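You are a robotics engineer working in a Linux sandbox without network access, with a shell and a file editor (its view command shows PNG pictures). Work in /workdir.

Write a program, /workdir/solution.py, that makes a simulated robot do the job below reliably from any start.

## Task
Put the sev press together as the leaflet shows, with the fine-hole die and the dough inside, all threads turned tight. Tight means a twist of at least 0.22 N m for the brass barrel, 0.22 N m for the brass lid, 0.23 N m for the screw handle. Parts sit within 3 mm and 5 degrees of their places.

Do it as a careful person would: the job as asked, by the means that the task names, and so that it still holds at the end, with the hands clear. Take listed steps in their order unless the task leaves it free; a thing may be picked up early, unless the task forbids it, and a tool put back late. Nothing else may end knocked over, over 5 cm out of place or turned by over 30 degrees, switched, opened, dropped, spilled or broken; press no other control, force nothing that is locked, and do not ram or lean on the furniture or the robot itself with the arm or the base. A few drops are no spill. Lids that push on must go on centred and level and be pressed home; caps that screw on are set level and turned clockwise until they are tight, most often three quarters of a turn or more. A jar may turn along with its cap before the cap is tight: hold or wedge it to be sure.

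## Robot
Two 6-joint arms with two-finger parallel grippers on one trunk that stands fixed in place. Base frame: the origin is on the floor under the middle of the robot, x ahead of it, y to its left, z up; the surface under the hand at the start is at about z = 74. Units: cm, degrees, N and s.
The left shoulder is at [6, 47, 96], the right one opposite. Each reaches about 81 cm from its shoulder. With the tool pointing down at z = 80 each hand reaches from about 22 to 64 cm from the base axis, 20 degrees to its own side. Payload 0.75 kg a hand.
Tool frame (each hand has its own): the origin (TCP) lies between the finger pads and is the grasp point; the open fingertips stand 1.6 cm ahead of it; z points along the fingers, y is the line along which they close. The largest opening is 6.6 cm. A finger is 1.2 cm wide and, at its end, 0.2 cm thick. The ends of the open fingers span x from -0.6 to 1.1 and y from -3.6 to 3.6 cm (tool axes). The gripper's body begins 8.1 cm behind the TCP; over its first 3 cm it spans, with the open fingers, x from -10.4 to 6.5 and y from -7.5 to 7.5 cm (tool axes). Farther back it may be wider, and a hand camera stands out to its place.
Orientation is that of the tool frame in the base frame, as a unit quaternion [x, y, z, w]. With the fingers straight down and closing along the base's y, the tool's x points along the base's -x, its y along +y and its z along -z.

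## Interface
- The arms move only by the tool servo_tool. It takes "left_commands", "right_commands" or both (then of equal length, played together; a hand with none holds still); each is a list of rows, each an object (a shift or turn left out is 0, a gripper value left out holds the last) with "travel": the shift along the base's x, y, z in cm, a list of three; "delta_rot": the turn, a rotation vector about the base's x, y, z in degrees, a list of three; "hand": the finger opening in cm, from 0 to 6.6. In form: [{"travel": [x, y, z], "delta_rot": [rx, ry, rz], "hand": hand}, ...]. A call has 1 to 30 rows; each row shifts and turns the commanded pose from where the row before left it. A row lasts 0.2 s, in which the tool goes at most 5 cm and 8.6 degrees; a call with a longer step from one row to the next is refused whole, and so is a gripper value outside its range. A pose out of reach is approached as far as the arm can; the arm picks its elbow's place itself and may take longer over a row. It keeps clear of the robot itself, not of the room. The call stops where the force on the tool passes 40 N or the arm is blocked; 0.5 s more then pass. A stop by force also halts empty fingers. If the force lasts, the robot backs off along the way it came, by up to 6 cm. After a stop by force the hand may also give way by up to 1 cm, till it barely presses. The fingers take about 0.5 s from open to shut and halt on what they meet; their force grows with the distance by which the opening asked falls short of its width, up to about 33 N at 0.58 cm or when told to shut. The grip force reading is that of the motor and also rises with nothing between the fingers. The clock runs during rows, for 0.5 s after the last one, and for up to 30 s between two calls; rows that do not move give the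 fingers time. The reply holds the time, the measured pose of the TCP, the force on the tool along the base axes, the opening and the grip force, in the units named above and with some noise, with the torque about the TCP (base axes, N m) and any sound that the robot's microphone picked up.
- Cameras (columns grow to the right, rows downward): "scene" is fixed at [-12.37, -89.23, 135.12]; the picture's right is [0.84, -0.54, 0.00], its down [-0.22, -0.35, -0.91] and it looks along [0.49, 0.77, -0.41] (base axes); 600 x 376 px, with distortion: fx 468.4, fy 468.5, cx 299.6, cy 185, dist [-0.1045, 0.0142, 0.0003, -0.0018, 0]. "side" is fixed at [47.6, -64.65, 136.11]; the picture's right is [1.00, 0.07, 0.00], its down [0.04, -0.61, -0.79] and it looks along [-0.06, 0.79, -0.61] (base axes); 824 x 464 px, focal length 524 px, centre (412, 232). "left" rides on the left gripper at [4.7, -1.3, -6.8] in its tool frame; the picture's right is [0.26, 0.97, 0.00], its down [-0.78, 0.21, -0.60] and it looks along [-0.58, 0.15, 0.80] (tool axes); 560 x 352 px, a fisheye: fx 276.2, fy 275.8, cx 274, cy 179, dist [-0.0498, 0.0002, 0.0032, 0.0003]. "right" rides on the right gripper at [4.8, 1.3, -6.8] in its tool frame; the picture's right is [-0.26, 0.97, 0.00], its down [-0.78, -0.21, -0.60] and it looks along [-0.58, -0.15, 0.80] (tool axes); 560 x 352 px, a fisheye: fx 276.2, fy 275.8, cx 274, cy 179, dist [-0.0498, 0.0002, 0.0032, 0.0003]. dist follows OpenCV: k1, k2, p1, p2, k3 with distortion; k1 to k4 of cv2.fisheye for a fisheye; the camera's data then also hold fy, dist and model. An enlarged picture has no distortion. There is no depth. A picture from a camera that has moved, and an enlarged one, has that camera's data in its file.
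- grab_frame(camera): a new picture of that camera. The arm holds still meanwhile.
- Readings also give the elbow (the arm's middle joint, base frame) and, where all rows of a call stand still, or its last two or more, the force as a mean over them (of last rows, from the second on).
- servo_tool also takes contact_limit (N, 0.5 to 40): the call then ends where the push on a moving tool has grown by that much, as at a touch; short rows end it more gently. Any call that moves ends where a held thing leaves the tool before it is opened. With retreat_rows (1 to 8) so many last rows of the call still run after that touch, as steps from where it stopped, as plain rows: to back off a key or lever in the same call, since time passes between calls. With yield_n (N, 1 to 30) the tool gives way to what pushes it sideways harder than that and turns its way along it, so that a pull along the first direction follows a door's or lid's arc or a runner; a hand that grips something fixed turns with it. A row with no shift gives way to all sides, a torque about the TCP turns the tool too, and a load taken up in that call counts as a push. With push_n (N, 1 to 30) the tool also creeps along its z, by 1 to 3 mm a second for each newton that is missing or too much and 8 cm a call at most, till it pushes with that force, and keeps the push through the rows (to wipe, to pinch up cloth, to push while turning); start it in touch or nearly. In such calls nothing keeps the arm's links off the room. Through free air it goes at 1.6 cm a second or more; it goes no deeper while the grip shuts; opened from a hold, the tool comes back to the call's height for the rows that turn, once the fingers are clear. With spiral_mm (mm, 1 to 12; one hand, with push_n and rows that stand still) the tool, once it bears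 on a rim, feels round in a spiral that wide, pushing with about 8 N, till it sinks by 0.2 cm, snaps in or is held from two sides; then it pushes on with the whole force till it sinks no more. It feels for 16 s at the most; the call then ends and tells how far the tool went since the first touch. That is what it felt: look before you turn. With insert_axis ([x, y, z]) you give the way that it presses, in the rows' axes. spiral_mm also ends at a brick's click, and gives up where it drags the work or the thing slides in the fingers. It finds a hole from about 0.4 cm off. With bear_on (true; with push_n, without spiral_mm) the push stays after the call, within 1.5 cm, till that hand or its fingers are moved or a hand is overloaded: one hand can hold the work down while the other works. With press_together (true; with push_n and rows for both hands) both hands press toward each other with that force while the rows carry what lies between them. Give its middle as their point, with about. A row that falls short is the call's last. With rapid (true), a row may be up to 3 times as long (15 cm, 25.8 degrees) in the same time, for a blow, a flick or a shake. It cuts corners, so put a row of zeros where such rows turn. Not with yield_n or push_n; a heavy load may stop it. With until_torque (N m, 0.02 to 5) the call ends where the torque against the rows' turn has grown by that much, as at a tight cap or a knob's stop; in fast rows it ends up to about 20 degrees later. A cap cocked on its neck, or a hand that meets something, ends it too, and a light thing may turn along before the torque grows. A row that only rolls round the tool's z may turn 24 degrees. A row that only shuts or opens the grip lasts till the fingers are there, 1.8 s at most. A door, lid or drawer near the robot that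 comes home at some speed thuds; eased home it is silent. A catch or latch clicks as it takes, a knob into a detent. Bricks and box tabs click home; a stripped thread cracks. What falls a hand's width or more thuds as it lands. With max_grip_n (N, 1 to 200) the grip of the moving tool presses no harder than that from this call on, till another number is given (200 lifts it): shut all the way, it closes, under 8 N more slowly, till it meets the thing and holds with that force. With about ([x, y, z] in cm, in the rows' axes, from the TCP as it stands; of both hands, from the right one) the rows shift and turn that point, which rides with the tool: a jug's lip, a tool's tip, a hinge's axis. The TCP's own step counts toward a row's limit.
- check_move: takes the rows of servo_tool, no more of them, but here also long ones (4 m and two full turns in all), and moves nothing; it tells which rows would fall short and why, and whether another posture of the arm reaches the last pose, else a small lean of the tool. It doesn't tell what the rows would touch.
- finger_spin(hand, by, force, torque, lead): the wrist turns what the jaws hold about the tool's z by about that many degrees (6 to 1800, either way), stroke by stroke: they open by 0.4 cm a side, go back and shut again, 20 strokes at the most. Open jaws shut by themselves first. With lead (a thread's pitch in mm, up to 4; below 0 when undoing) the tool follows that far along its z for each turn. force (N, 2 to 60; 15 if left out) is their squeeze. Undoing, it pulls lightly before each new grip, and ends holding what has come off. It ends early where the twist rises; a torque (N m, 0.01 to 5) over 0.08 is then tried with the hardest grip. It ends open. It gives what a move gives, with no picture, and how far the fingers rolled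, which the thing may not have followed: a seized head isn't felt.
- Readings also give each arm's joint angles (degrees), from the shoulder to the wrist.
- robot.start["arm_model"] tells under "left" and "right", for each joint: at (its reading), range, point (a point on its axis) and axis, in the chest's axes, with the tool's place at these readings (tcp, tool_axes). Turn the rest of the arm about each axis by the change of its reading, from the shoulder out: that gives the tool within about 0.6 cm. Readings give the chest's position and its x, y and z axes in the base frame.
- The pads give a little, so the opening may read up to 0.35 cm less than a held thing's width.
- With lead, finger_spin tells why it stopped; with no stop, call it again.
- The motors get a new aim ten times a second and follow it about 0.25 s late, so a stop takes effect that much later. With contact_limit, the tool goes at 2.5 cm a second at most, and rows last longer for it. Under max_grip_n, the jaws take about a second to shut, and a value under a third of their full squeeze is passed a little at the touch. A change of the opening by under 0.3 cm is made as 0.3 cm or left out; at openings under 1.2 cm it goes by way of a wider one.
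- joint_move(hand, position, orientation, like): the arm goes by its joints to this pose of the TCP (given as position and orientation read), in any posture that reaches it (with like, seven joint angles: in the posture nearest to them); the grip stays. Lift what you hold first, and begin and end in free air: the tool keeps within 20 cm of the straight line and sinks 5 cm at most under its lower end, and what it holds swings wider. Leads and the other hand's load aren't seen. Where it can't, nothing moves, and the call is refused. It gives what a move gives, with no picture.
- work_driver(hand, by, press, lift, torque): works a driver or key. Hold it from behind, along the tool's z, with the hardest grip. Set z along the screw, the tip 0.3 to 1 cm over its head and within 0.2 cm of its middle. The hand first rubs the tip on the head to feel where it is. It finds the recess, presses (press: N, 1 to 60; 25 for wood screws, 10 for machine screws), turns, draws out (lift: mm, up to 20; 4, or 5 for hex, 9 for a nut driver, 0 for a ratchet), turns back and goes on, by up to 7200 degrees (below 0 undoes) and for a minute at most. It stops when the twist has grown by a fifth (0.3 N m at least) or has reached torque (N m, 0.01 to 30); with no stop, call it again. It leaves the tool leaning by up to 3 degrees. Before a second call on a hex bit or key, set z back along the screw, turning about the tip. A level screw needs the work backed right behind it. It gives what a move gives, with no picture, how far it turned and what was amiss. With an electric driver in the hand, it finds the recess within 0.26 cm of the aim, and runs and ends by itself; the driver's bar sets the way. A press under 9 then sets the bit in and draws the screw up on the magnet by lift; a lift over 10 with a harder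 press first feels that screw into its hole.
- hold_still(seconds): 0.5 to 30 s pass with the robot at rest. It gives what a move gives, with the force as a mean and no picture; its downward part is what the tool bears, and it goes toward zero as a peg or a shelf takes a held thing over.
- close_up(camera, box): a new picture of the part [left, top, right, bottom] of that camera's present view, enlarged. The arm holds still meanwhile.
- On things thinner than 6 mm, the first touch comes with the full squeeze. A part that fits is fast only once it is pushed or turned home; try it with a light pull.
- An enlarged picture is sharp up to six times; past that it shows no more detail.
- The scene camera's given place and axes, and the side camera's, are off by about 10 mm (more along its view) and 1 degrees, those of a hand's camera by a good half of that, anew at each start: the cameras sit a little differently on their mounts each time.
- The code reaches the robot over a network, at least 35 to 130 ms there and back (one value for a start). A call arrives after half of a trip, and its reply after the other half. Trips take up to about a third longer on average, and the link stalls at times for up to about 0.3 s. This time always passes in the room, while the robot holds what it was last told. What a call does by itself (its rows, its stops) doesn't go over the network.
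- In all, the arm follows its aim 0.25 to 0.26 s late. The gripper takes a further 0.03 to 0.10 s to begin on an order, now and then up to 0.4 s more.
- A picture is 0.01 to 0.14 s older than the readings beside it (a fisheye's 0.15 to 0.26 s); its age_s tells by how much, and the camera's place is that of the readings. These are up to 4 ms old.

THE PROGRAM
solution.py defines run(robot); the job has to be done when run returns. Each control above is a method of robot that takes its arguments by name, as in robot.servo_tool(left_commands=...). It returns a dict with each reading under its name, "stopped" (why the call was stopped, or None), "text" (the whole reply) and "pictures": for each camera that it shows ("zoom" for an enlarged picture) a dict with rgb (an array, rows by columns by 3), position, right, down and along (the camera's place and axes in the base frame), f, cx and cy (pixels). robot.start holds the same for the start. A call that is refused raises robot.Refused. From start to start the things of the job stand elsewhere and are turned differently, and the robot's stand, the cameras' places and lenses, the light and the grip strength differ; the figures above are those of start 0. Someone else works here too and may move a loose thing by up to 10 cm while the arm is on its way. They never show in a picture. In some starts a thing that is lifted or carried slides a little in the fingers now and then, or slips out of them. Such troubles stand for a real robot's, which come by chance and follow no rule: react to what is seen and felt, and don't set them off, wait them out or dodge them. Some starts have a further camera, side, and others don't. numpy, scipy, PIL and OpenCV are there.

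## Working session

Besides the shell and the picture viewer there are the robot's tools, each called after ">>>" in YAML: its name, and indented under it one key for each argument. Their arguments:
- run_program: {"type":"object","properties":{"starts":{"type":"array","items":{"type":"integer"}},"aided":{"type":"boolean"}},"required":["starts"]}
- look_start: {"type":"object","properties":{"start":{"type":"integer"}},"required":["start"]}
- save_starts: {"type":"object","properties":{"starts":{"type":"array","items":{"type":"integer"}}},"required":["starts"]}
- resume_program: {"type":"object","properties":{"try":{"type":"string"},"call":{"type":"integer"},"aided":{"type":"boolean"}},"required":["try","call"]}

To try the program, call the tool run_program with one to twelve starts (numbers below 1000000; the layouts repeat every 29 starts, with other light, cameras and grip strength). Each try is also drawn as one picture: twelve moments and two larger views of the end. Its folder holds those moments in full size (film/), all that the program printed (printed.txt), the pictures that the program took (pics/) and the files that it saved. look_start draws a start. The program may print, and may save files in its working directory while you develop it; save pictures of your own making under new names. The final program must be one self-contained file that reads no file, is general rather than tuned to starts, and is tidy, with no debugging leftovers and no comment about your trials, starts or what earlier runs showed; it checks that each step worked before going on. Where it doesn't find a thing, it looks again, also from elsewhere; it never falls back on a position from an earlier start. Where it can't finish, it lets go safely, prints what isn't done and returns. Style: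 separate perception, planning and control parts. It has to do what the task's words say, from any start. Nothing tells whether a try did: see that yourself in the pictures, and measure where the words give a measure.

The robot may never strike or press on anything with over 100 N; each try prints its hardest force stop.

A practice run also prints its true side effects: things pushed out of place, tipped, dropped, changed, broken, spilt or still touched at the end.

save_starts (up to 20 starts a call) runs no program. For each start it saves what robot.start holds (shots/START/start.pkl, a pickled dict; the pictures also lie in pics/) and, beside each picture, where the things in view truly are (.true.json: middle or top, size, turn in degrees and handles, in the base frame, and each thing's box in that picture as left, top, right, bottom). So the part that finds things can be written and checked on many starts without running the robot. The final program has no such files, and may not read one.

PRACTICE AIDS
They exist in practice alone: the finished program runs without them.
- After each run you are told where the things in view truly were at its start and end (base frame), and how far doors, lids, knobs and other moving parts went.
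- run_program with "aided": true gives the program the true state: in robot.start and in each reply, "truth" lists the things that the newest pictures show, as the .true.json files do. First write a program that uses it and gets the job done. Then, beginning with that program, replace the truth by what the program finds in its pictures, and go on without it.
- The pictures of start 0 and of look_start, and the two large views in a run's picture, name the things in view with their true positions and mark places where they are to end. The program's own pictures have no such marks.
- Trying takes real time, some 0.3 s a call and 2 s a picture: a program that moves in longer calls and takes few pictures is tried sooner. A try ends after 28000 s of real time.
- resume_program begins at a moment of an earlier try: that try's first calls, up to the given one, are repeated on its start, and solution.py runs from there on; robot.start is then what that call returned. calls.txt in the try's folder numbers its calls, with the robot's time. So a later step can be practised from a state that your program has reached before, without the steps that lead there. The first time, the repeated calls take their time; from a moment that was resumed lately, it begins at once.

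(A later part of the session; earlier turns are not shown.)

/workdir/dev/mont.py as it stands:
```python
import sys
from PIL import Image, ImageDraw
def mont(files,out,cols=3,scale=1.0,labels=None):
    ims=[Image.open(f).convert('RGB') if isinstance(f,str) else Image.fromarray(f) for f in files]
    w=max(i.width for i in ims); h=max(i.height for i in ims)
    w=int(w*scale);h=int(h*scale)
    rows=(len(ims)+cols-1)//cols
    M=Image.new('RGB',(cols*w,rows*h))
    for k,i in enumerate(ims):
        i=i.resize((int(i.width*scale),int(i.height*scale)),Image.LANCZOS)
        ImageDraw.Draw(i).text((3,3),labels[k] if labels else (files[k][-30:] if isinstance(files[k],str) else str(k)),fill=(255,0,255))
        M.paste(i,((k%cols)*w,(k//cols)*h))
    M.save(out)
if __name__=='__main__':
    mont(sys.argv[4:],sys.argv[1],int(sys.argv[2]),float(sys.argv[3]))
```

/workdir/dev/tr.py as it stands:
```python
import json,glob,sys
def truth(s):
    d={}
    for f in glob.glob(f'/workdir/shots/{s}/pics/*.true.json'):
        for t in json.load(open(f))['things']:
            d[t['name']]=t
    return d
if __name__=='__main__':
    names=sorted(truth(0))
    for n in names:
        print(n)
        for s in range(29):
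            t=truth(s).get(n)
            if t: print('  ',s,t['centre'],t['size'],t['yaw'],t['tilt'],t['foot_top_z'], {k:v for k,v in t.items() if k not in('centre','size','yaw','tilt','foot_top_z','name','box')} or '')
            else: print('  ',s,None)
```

View /tmp/m1.png

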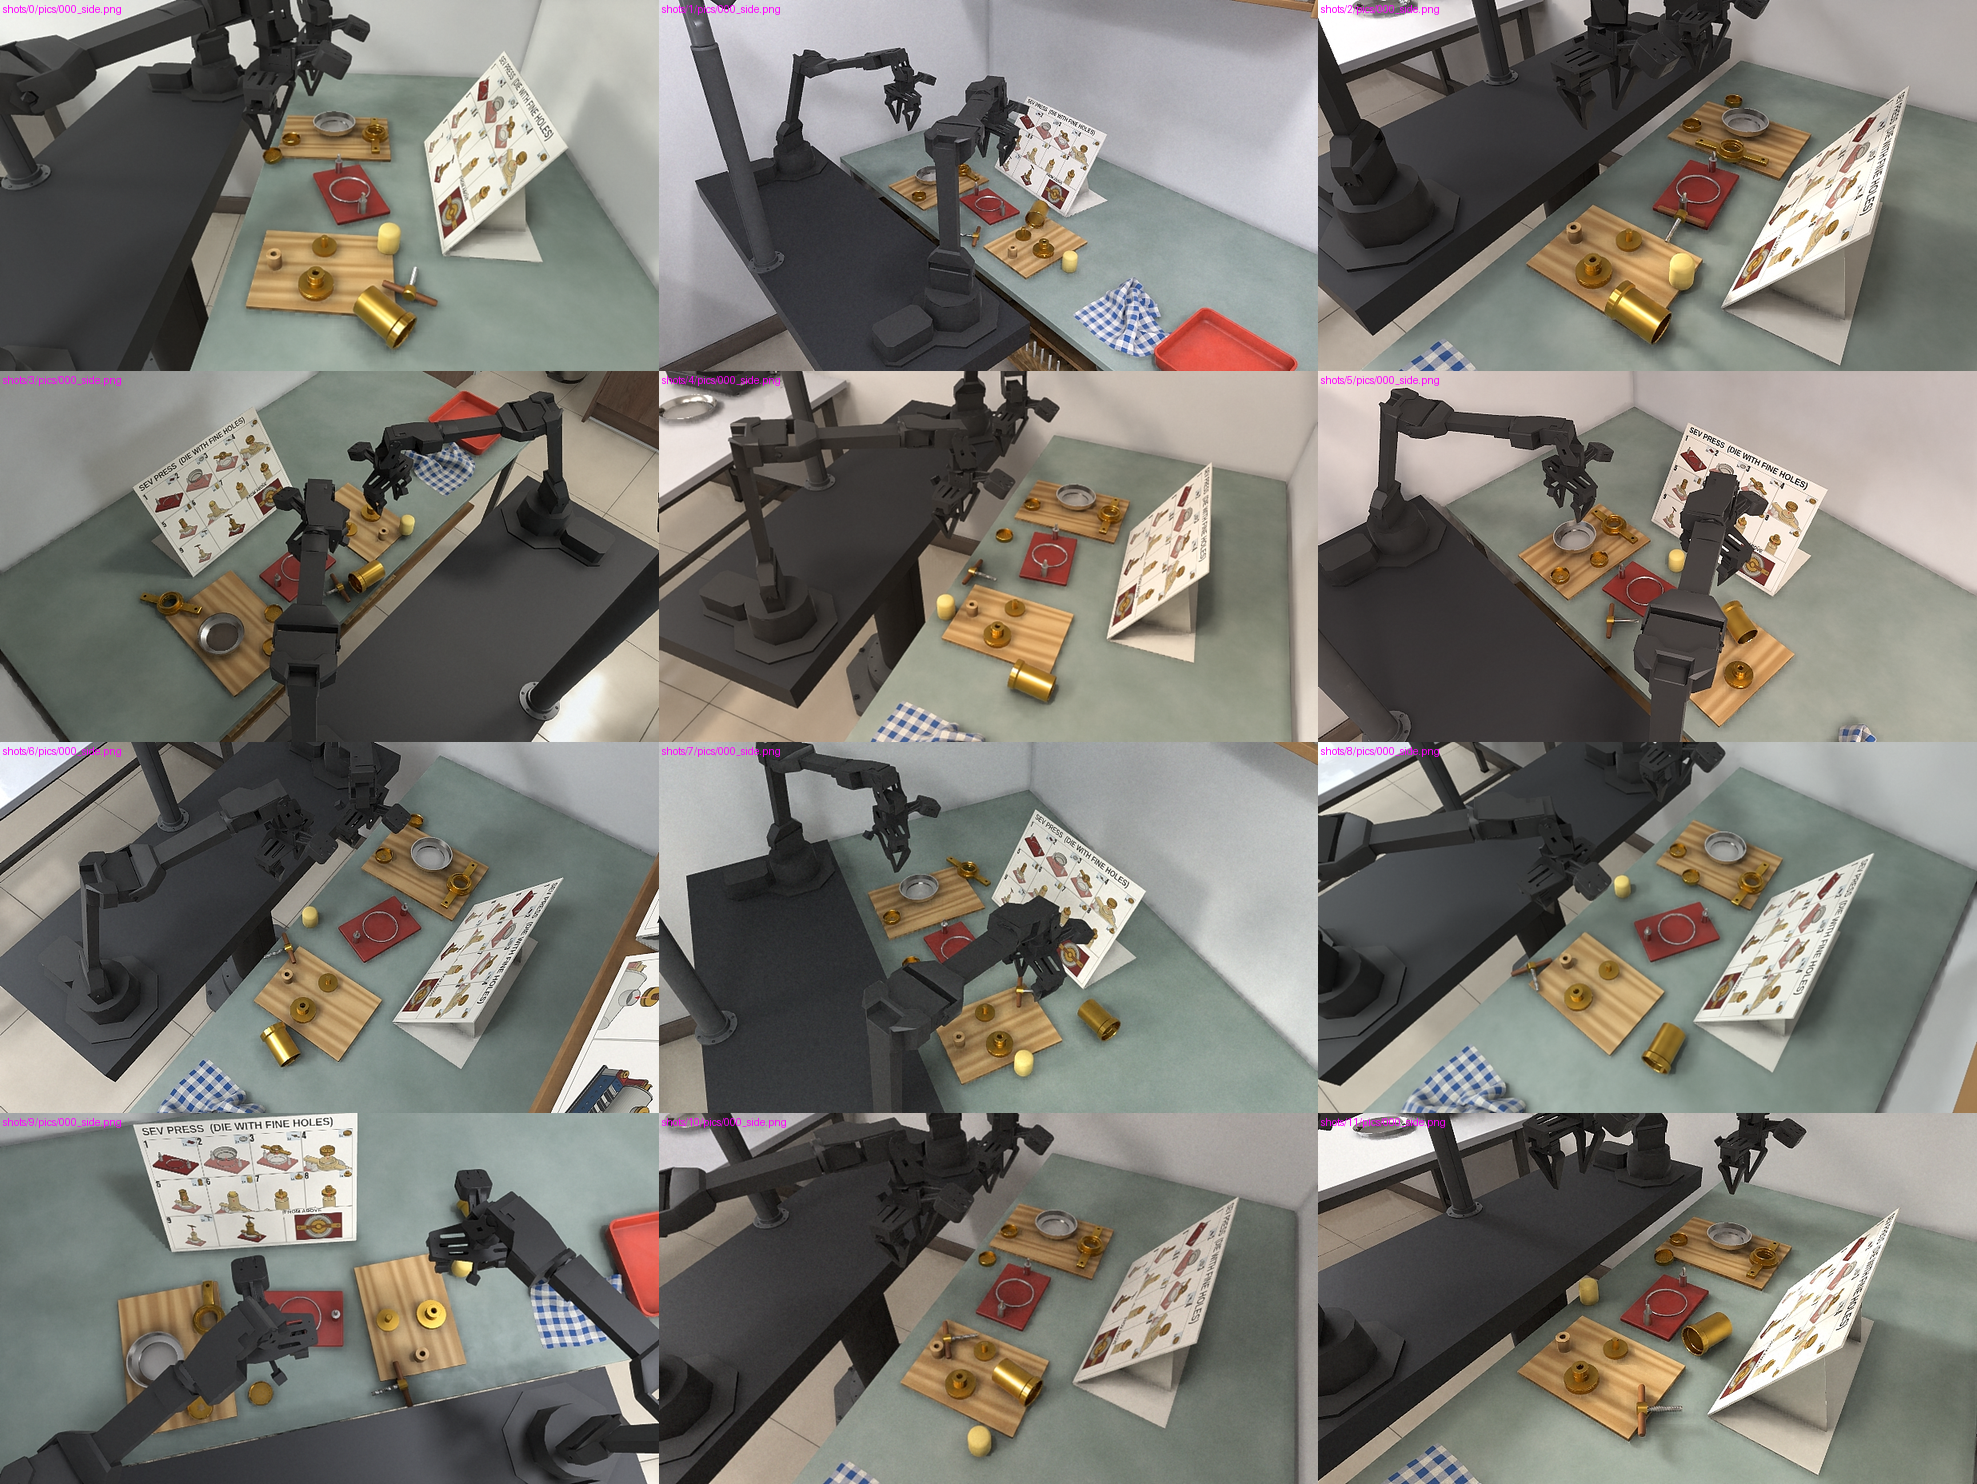

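View /tmp/m2.png

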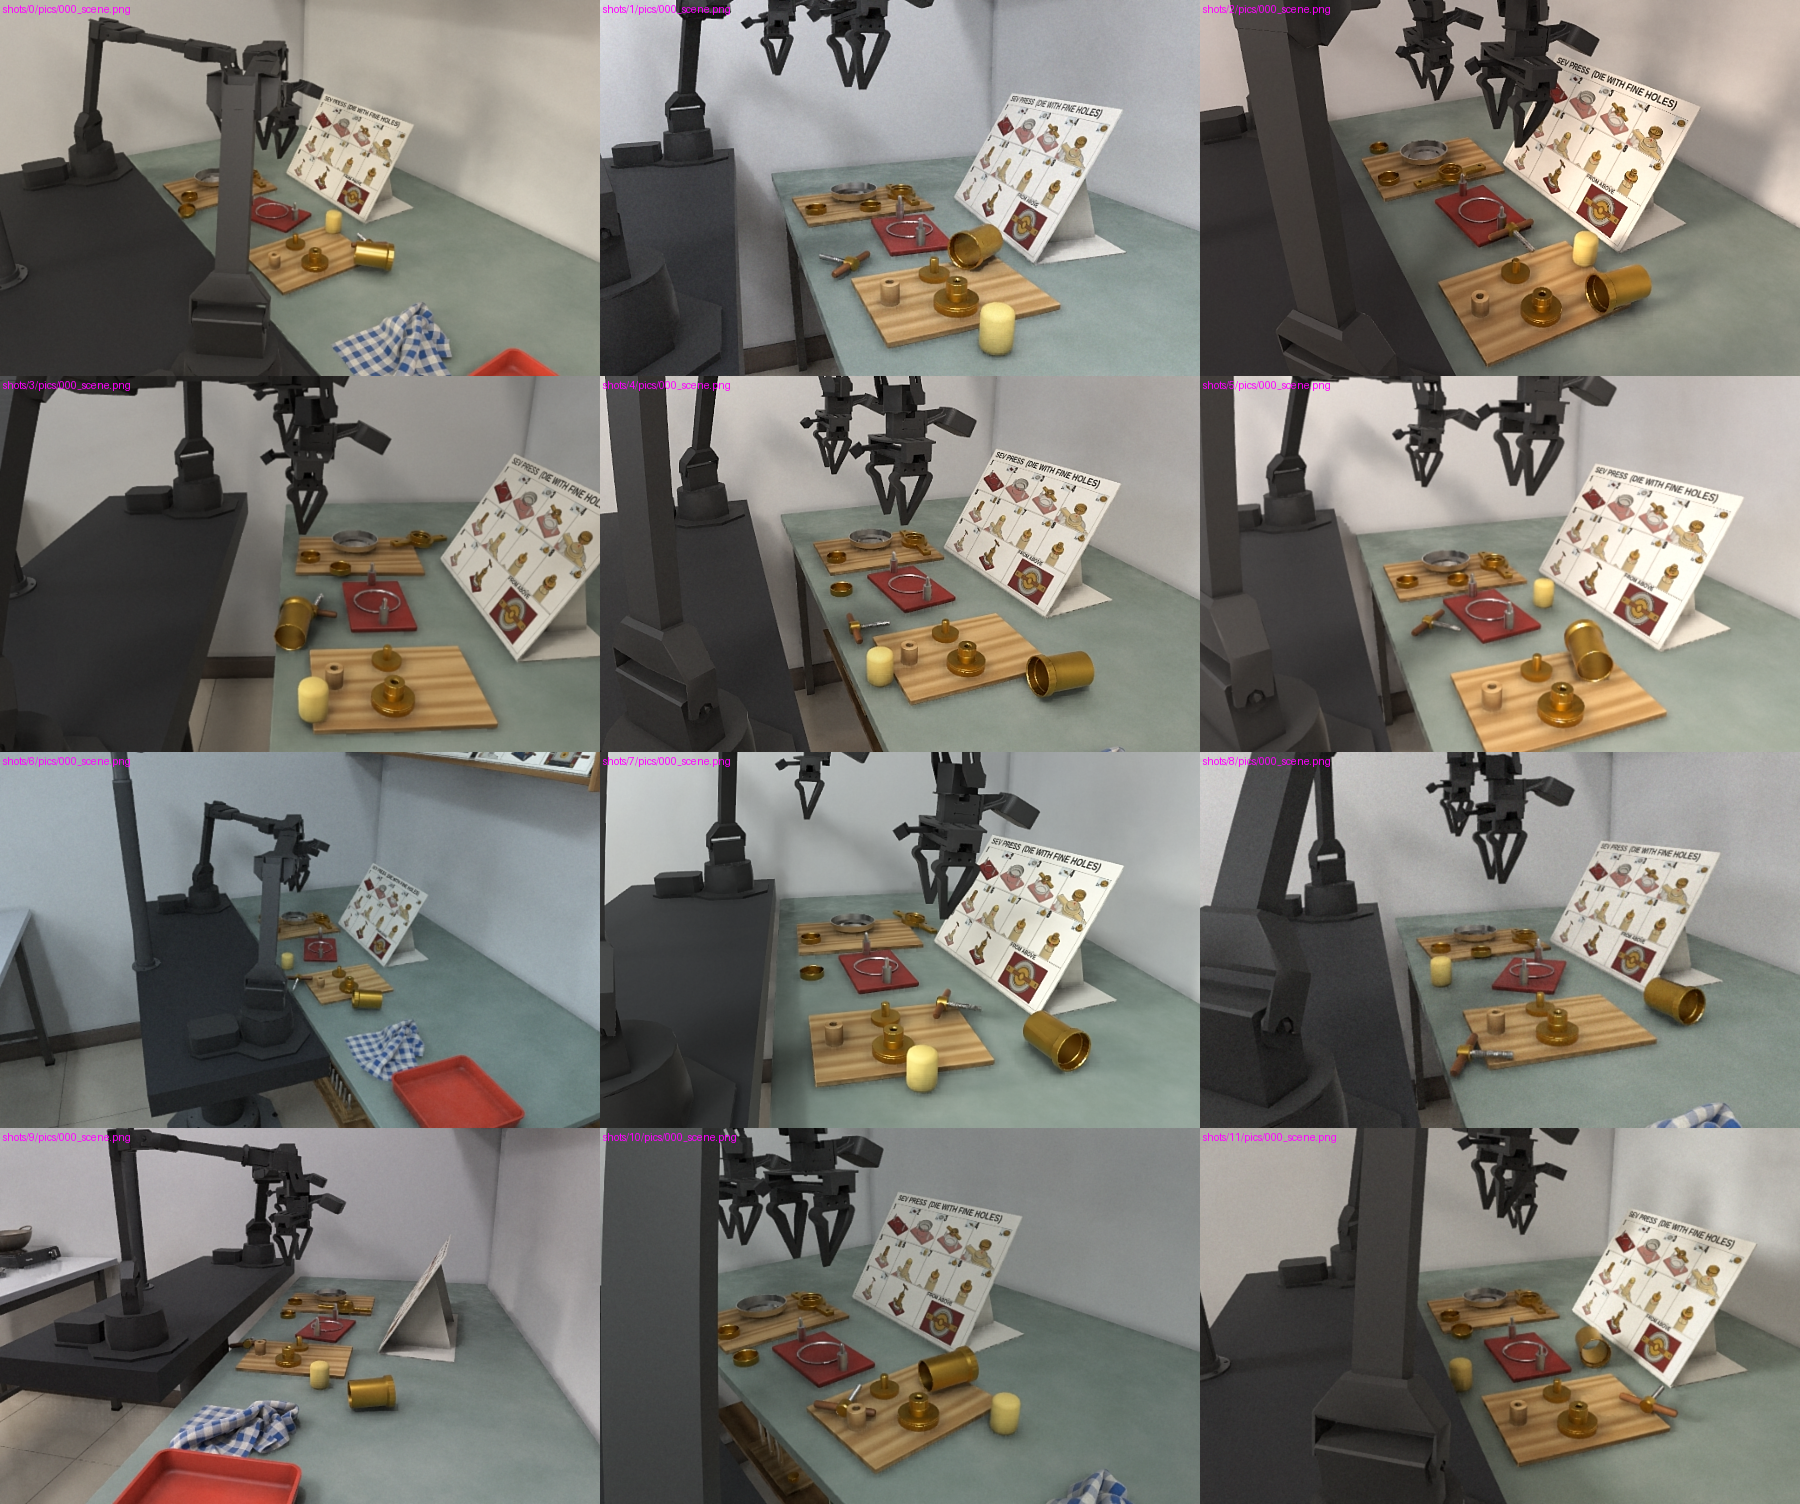

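```bash
cd /workdir; ls runs/004_start0 runs/004_start0/*; cat runs/004_start0/calls.txt; python3 dev/mont.py /tmp/m1.png 3 0.8 runs/004_start0/pics/00[1-8]*zoom*.png
cat > solution.py <<'E'
def run(robot):
    robot.close_up(camera='side', box=[160,0,460,180])
    robot.close_up(camera='side', box=[175,25,315,100])
    robot.close_up(camera='side', box=[305,20,445,95])
    robot.close_up(camera='side', box=[180,75,320,150])
    robot.close_up(camera='side', box=[305,70,445,145])
    robot.close_up(camera='side', box=[190,110,330,180])
    robot.close_up(camera='side', box=[305,105,445,175])
E
```

```text
runs/004_start0/calls.txt
runs/004_start0/film.png
runs/004_start0/printed.txt
runs/004_start0/solution.py

runs/004_start0:
calls.txt
film
film.png
pics
printed.txt
solution.py

runs/004_start0/film:
00_0s.png
01_0s.png
02_0s.png
03_0s.png
04_0s.png
05_0s.png
06_1s.png
07_1s.png
08_1s.png
09_1s.png
10_1s.png
11_1s.png

runs/004_start0/pics:
000_left.json
000_left.png
000_right.json
000_right.png
000_scene.json
000_scene.png
000_side.json
000_side.png
001_zoom.json
001_zoom.png
002_zoom.json
002_zoom.png
003_zoom.json
003_zoom.png
004_zoom.json
004_zoom.png
005_zoom.json
005_zoom.png
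006_zoom.json
006_zoom.png
007_zoom.json
007_zoom.png
008_zoom.json
008_zoom.png
1 0.1 s close_up
2 0.2 s close_up
3 0.3 s close_up
4 0.4 s close_up
5 0.5 s close_up
6 0.6 s close_up
7 0.7 s close_up
8 0.8 s close_up
```

>>> run_program:
  starts: [9]
  aided: true

```text
start 9: the program ran to its end; ended at 0 s after 7 calls; force stops 0; side effects: none; picture: runs/005_start9/film.png
truly, at the start (base frame, cm): press stand middle [41.4, -3.4, 77.2], turned -101.0 degrees; catch dish middle [38.0, 27.5, 76.3], turned -90.0 degrees; brass yoke middle [44.6, 15.7, 76.2], turned -5.0 degrees; fine-hole die middle [27.1, 7.5, 74.7], turned 125.0 degrees; dough roll middle [45.6, -41.1, 76.8], turned -127.0 degrees; brass piston middle [37.0, -22.0, 76.7], turned -90.0 degrees; brass barrel middle [57.0, -47.9, 77.0], turned 102.0 degrees; brass lid middle [36.3, -31.5, 77.0], turned -90.0 degrees; screw handle middle [22.7, -19.0, 75.0], turned 7.0 degrees; barrel board middle [37.5, -27.0, 76.1], turned -90.0 degrees; star die middle [26.7, 20.0, 75.7], turned -90.0 degrees; die board middle [38.5, 24.0, 74.5], turned -90.0 degrees; napkin middle [35.6, -62.9, 75.5], its own corners [[38.2, -60.4, 74.0], [42.6, -66.4, 75.9], [37.0, -76.0, 74.1], [24.5, -53.9, 74.1]], 38% lying open
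truly, at the end (base frame, cm): press stand middle [41.4, -3.4, 77.2], turned -101.0 degrees; catch dish middle [38.0, 27.5, 76.3], turned -90.0 degrees; brass yoke middle [44.6, 15.7, 76.2], turned -5.0 degrees; fine-hole die middle [27.1, 7.5, 74.7], turned 125.0 degrees; dough roll middle [45.6, -41.1, 76.8], turned -127.0 degrees; brass piston middle [37.0, -22.0, 76.7], turned -90.0 degrees; brass barrel middle [57.0, -47.9, 77.0], turned 102.0 degrees; brass lid middle [36.3, -31.5, 77.0], turned -90.0 degrees; screw handle middle [22.7, -19.0, 75.0], turned 7.0 degrees; barrel board middle [37.5, -27.0, 76.1], turned -90.0 degrees; star die middle [26.7, 20.0, 75.7], turned -90.0 degrees; die board middle [38.5, 24.0, 74.5], turned -90.0 degrees; napkin middle [35.6, -62.9, 75.5], its own corners [[38.2, -60.4, 74.0], [42.6, -66.4, 75.9], [37.0, -76.0, 74.1], [24.5, -53.9, 74.1]], 38% lying open
```

View /tmp/m1.png

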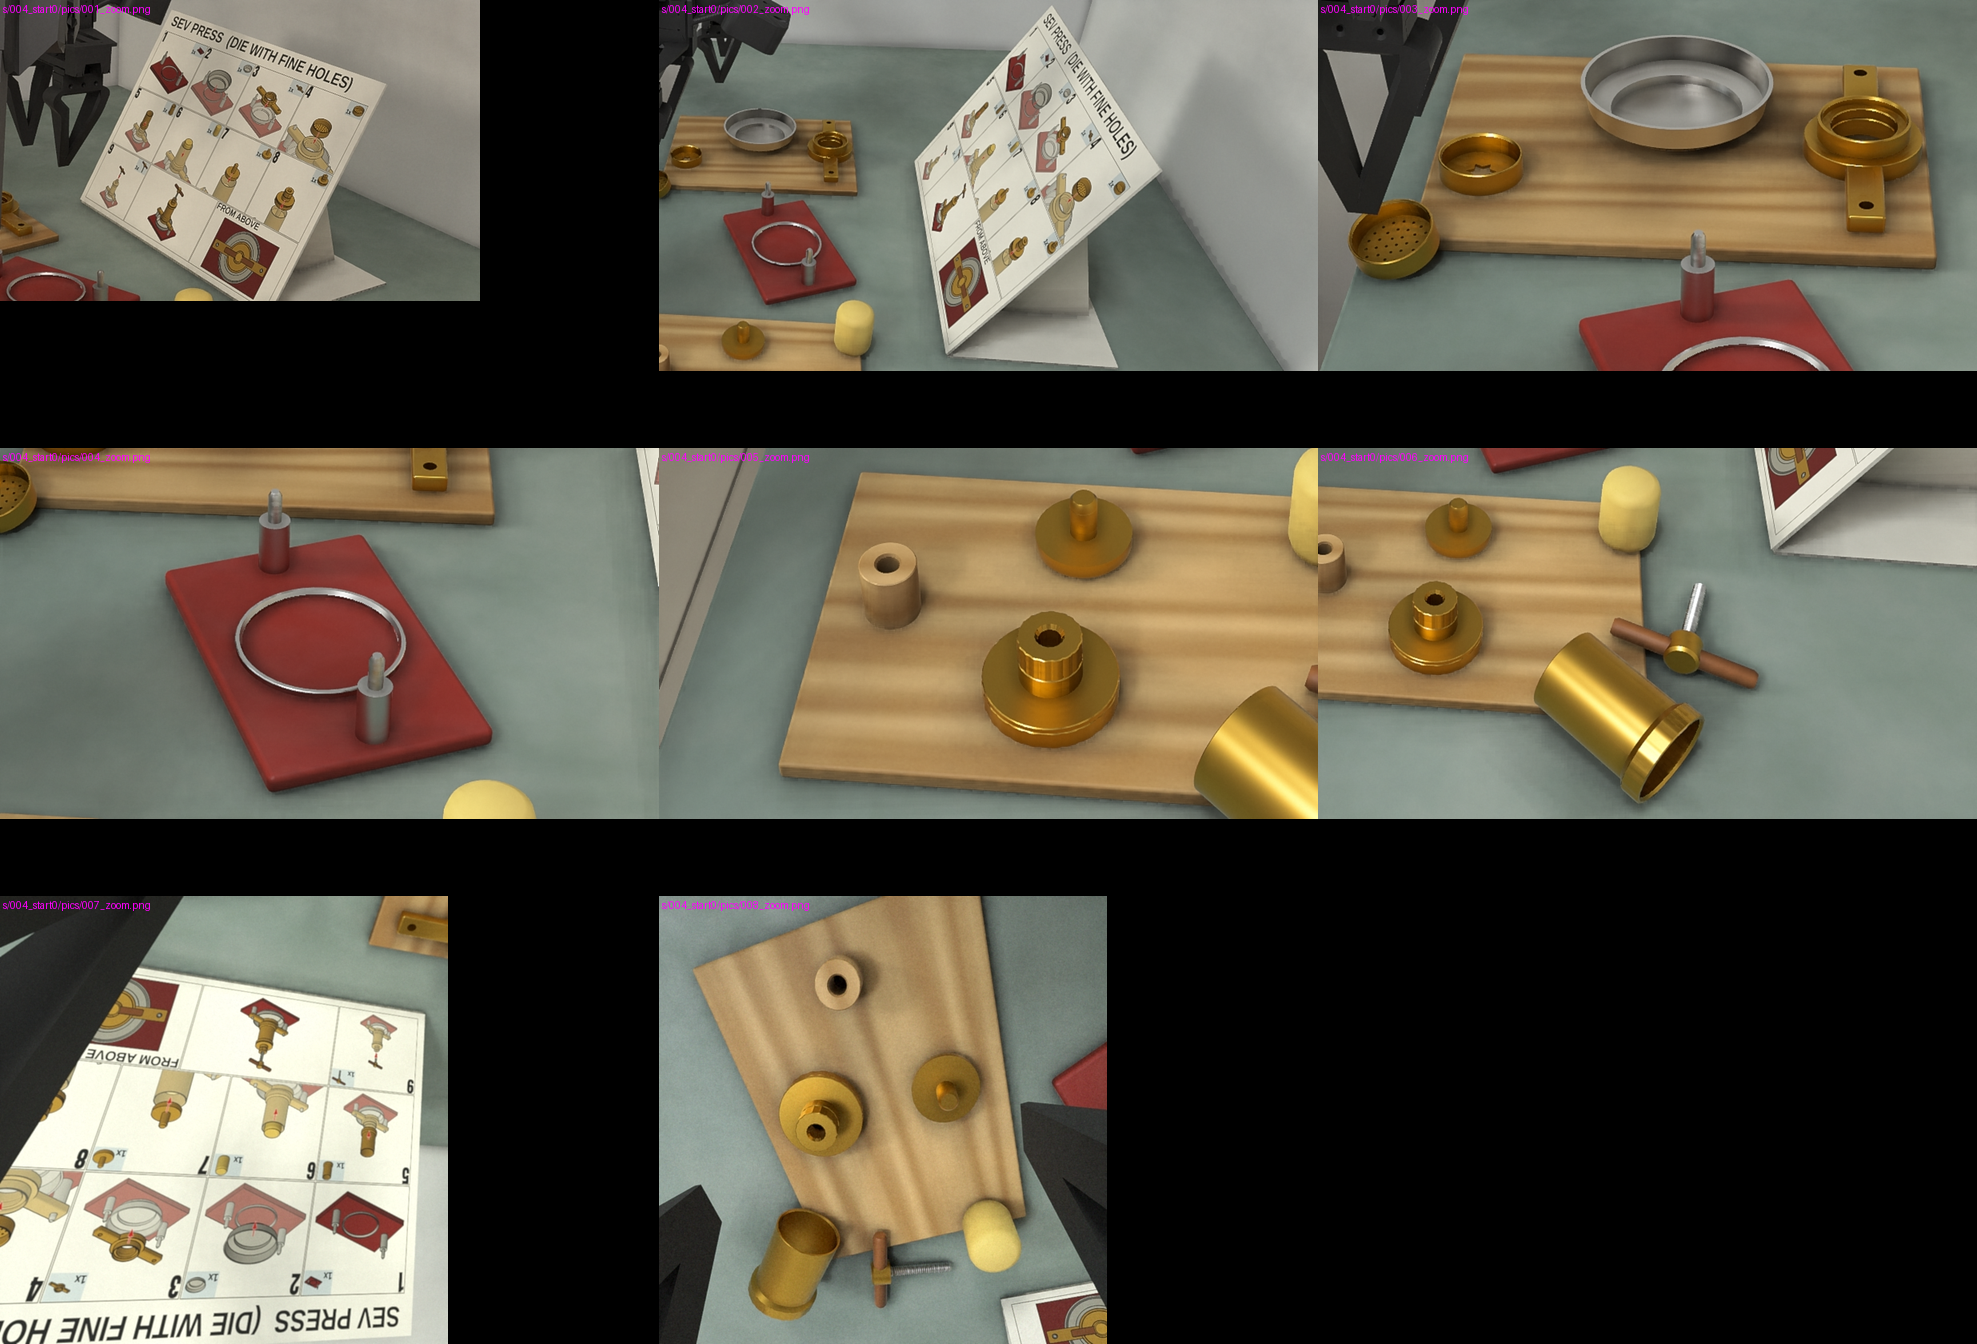

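```bash
cd /workdir; python3 dev/mont.py /tmp/m1.png 2 1.2 runs/005_start9/pics/00[2-7]*zoom*.png
```

```text
(no output)
```

View /tmp/m1.png

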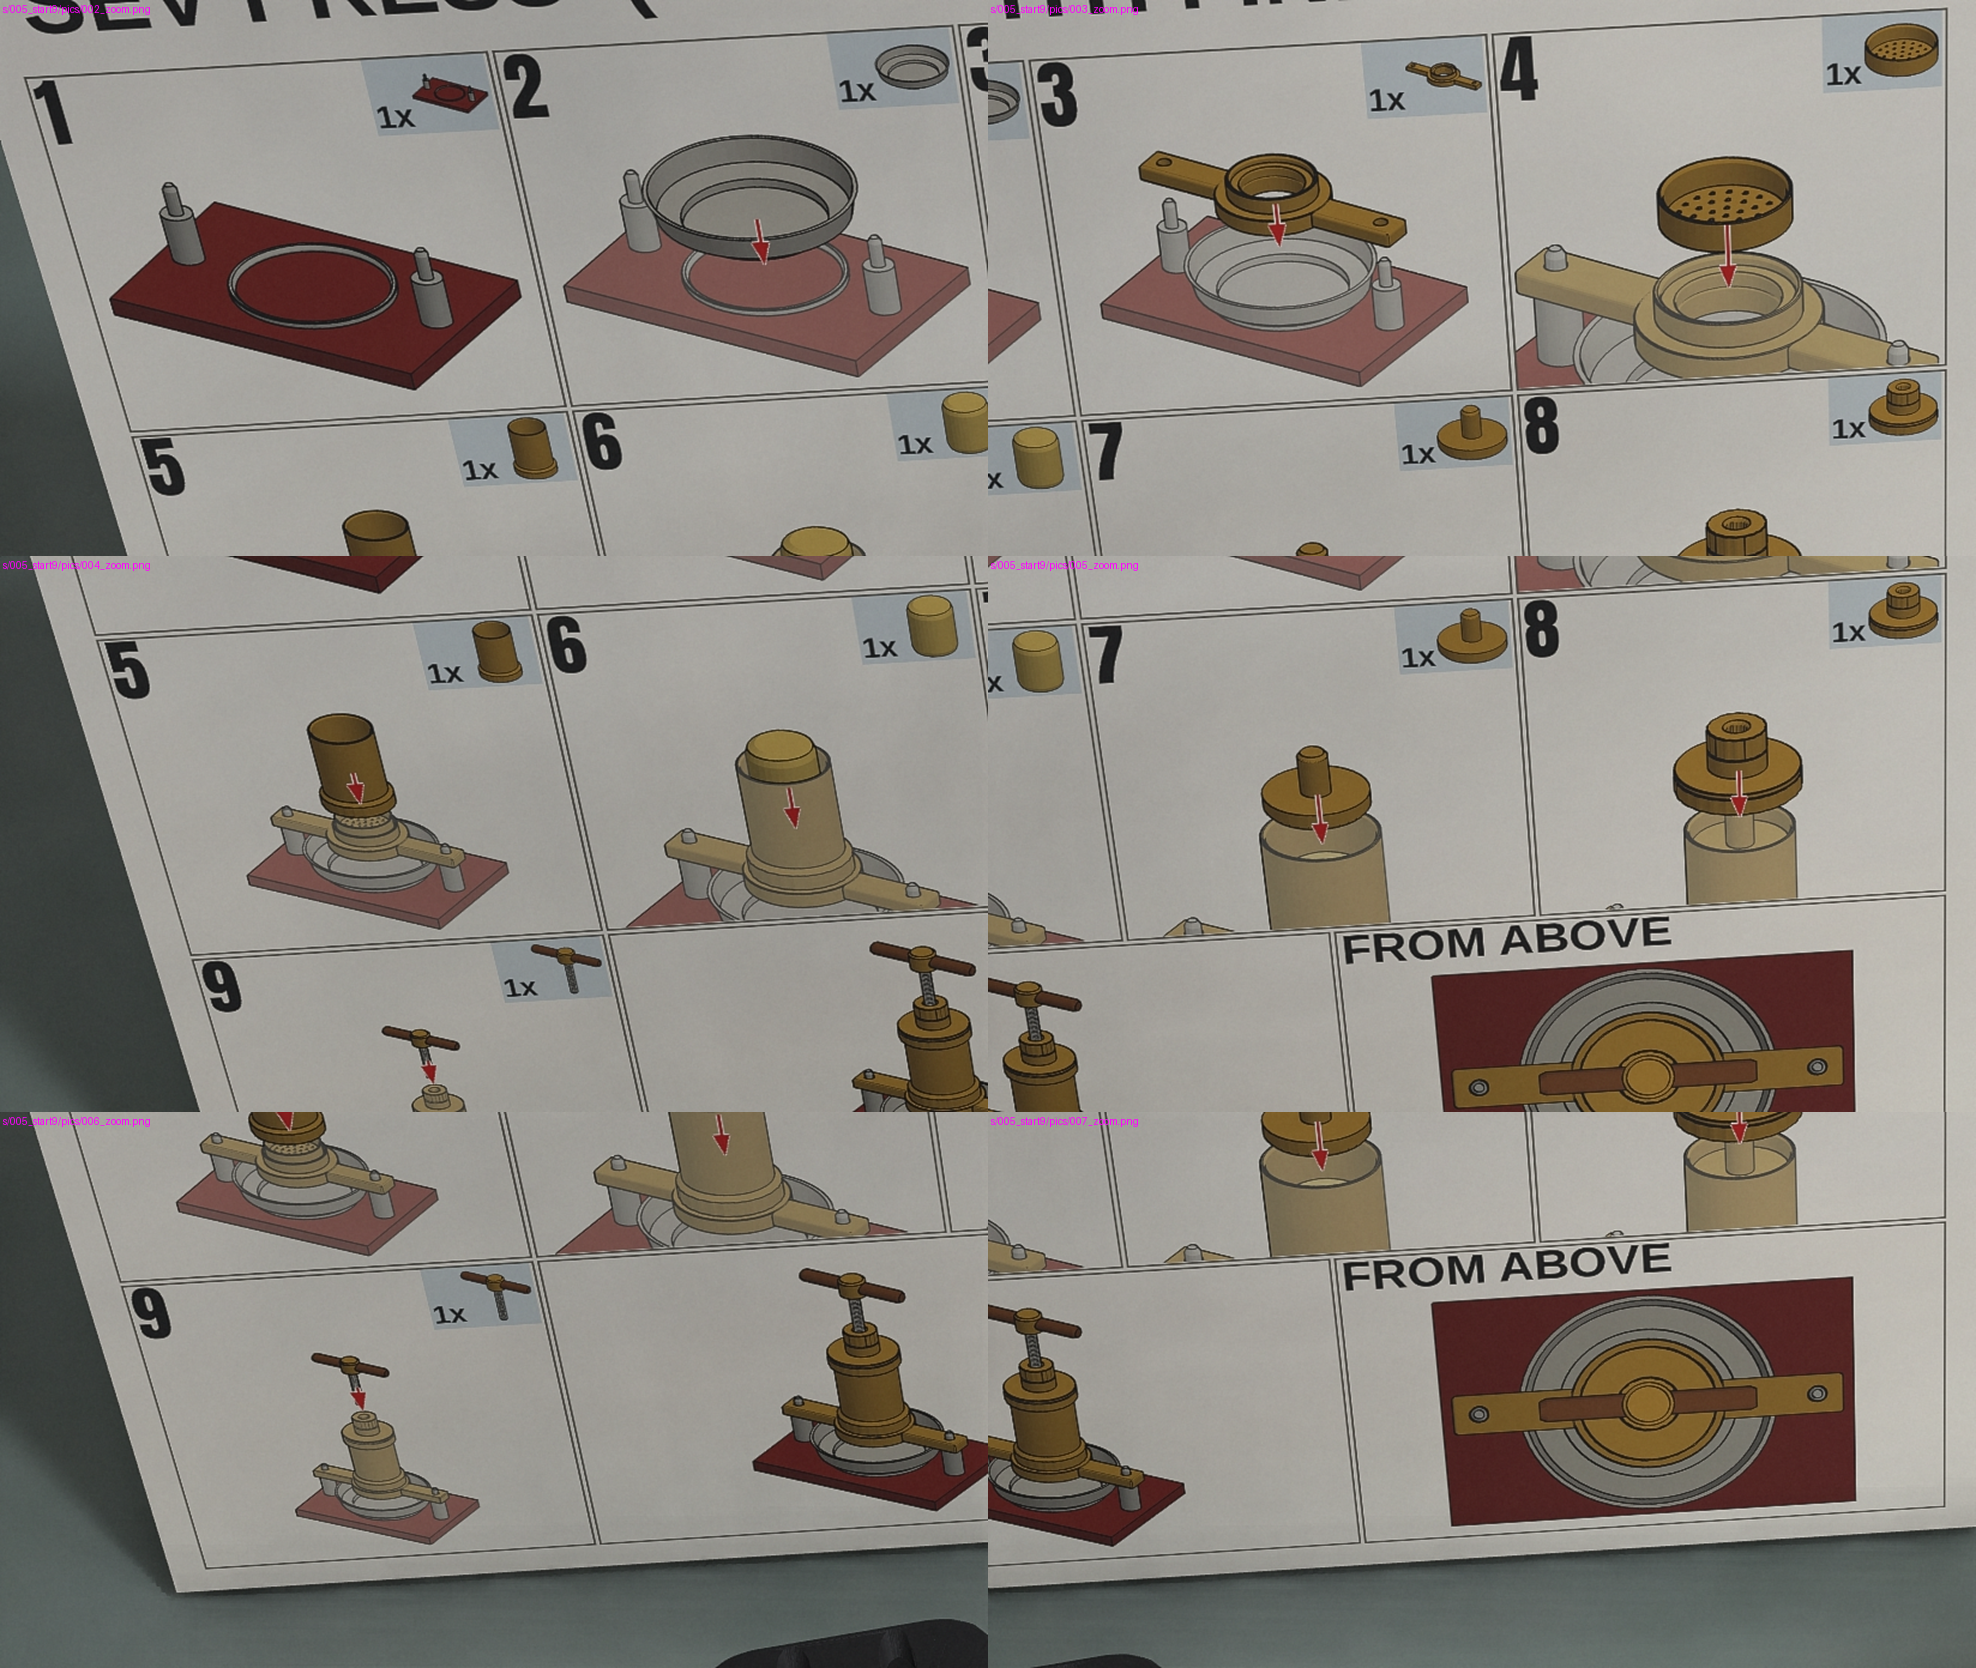

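```bash
cd /workdir
cat > solution.py <<'E'
import numpy as np, os, sys
def show(r,h='right'):
    print('t',r['time'],r[h+'_position'],r[h+'_orientation'],r[h+'_contact_force'],r[h+'_torque'],r[h+'_joint angles'],r['stopped'], list(r.get('pictures',{})))
def run(robot):
    print(os.getcwd(), os.listdir('.'), sys.path, os.path.exists('/workdir/dev/tr.py'))
    print([a for a in dir(robot) if not a.startswith('_')])
    show(robot.start)
    r=robot.servo_tool(right_commands=[{'travel':[0,0,0]}]*3); print(r['text']); print(r.keys()); show(r)
    for d in ([0,0,-2],[0,0,-2],[0,0,2],[0,0,2],[2,0,0],[-2,0,0],[0,2,0],[0,-2,0]):
        r=robot.servo_tool(right_commands=[{'travel':d}]*2); print(d); show(r)
        r=robot.servo_tool(right_commands=[{'travel':[0,0,0]}]*2); show(r)
    for i in range(10):
        r=robot.servo_tool(right_commands=[{'travel':[0,0.1,0]}]); show(r)
    for i in range(10):
        r=robot.servo_tool(right_commands=[{'travel':[0,-0.1,0]}]); show(r)
    for i in range(10):
        r=robot.servo_tool(right_commands=[{'travel':[0.1,0,0]}]); show(r)
    for i in range(10):
        r=robot.servo_tool(right_commands=[{'travel':[0,0,0.1]}]); show(r)
    r=robot.check_move(right_commands=[{'travel':[60,0,0]}]); print(r)
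    r=robot.check_move(right_commands=[{'delta_rot':[0,-90,0]},{'delta_rot':[0,0,90]}]); print(r)
    r=robot.hold_still(seconds=0.5); print(r['text'])
    r=robot.grab_frame(camera='right'); print(r['text'], r.keys())
    for o in (5,3,1,0):
        r=robot.servo_tool(right_commands=[{'hand':o}]); print(r['time'],r['right_opening'],r['right_grip_force'])
        r=robot.grab_frame(camera='right')
E
```

```text
(no output)
```

>>> run_program:
  starts: [0]

```text
start 0: the program ran to its end; ended at 54 s after 69 calls; force stops 0; side effects: none; picture: runs/006_start0/film.png
truly, at the start (base frame, cm): press stand middle [46.2, 11.8, 77.2], turned -67.0 degrees; catch dish middle [40.6, 40.1, 76.3], turned -89.0 degrees; brass yoke middle [52.2, 36.8, 76.2], turned -89.0 degrees; fine-hole die middle [25.7, 24.5, 75.4], turned 64.0 degrees; dough roll middle [54.5, -6.0, 77.8], turned -77.0 degrees; brass piston middle [42.0, -7.0, 76.7], turned -90.0 degrees; brass barrel middle [53.1, -23.4, 77.5], turned 10.0 degrees; brass lid middle [41.3, -16.5, 77.0], turned -90.0 degrees; screw handle middle [58.7, -13.8, 74.9], turned -16.0 degrees; star die middle [29.5, 32.4, 75.7], turned -89.0 degrees; die board middle [41.2, 36.6, 74.5], turned -89.0 degrees; barrel board middle [42.5, -12.0, 76.1], turned -90.0 degrees; leaflet middle [75.2, 14.8, 87.3], turned -91.0 degrees
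truly, at the end (base frame, cm): press stand middle [46.2, 11.8, 77.2], turned -67.0 degrees; catch dish middle [40.6, 40.1, 76.3], turned -89.0 degrees; brass yoke middle [52.2, 36.8, 76.2], turned -89.0 degrees; fine-hole die middle [25.7, 24.5, 75.4], turned 64.0 degrees; dough roll middle [54.5, -6.0, 77.8], turned -77.0 degrees; brass piston middle [42.0, -7.0, 76.7], turned -90.0 degrees; brass barrel middle [53.1, -23.4, 77.5], turned 10.0 degrees; brass lid middle [41.3, -16.5, 77.0], turned -90.0 degrees; screw handle middle [58.7, -13.8, 74.9], turned -16.0 degrees; star die middle [29.5, 32.4, 75.7], turned -89.0 degrees; die board middle [41.2, 36.6, 74.5], turned -89.0 degrees; barrel board middle [42.5, -12.0, 76.1], turned -90.0 degrees; leaflet middle [75.2, 14.8, 87.3], turned -91.0 degrees
103.8] [-0.004, 1.0, -0.008, -0.008] [-5.8, -6.2, -3.9] [0.04, -0.03, -0.06] [52.7, 25.3, 0.0, 58.7, 0.2, 97.3, 52.2] None []
t 45.6 [34.77, -9.14, 103.82] [-0.004, 1.0, -0.008, -0.008] [-5.3, -6.2, -3.8] [0.06, -0.04, -0.05] [52.7, 25.3, 0.0, 58.6, 0.2, 97.5, 52.2] None []
t 46.4 [34.8, -9.09, 103.97] [-0.004, 1.0, -0.008, -0.008] [-5.5, -5.4, -2.3] [0.05, -0.05, -0.06] [52.7, 25.4, 0.0, 58.0, 0.2, 97.9, 52.2] None []
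t 47.2 [34.79, -9.11, 103.98] [-0.004, 1.0, -0.009, -0.009] [-5.2, -5.3, -2.8] [0.05, -0.06, -0.04] [52.7, 25.4, 0.0, 58.0, 0.2, 98.0, 52.2] None []
t 48.0 [34.8, -9.16, 104.08] [-0.004, 1.0, -0.009, -0.009] [-4.2, -4.9, -3.4] [0.03, -0.02, -0.08] [52.7, 25.4, 0.0, 57.8, 0.2, 98.2, 52.2] None []
t 48.8 [34.84, -9.11, 104.25] [-0.004, 1.0, -0.008, -0.008] [-4.4, -5.6, -3.2] [0.05, -0.03, -0.06] [52.7, 25.5, 0.0, 57.3, 0.2, 98.5, 52.2] None []
{'stopped': None, 'text': 'right hand would fall short: row 1 (row 1: the arm is stretched; short by 51.9 cm and 0.0 degrees; no clear posture reaches the last pose from here)', 'right hand would fall short': 'row 1 (row 1: the arm is stretched; short by 51.9 cm and 0.0 degrees; no clear posture reaches the last pose from here)', 'pictures': {}}
{'stopped': None, 'text': 'right hand would fall short: row 2 (row 2: joint 4, 6 at its end (1 is at the shoulder); short by 0.1 cm and 40.0 degrees; another posture of the arm reaches the last pose)', 'right hand would fall short': 'row 2 (row 2: joint 4, 6 at its end (1 is at the shoulder); short by 0.1 cm and 40.0 degrees; another posture of the arm reaches the last pose)', 'pictures': {}}
time: 50.0
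left_position: [37.13, 19.06, 98.56]
left_orientation: [0.002, 1.0, 0.008, -0.006]
left_contact_force: [-0.5, -0.7, -0.1]
left_mean force: [0.19, 0.09, 0.1]
left_torque: [-0.04, 0.0, -0.02]
left_opening: 6.59
left_grip_force: 0.1
left_joint angles: [42.0, 13.3, 0.0, 86.9, -0.1, 81.0, 41.7]
left_elbow: [15.4, 38.51, 123.79]
right_position: [34.85, -9.1, 104.29]
right_orientation: [-0.004, 1.0, -0.008, -0.008]
right_contact_force: [-4.7, -5.8, -2.7]
right_mean force: [-5.0, -5.82, -3.48]
right_torque: [0.06, -0.05, -0.02]
right_opening: 6.59
right_grip_force: 0.1
right_joint angles: [52.7, 25.5, 0.0, 57.2, 0.2, 98.5, 52.2]
right_elbow: [17.1, -32.49, 120.5]
chest position: [-0.02, -0.0, 96.0]
chest axes: [[1.0, 0.0, 0.0], [0.0, 1.0, 0.0], [0.0, 0.0, 1.0]]
taken dict_keys(['stopped', 'text', 'taken', 'pictures'])
51.1 5.0 0.1
52.2 3.0 0.0
53.3 0.99 0.0
54.2 0.0 25.3
```

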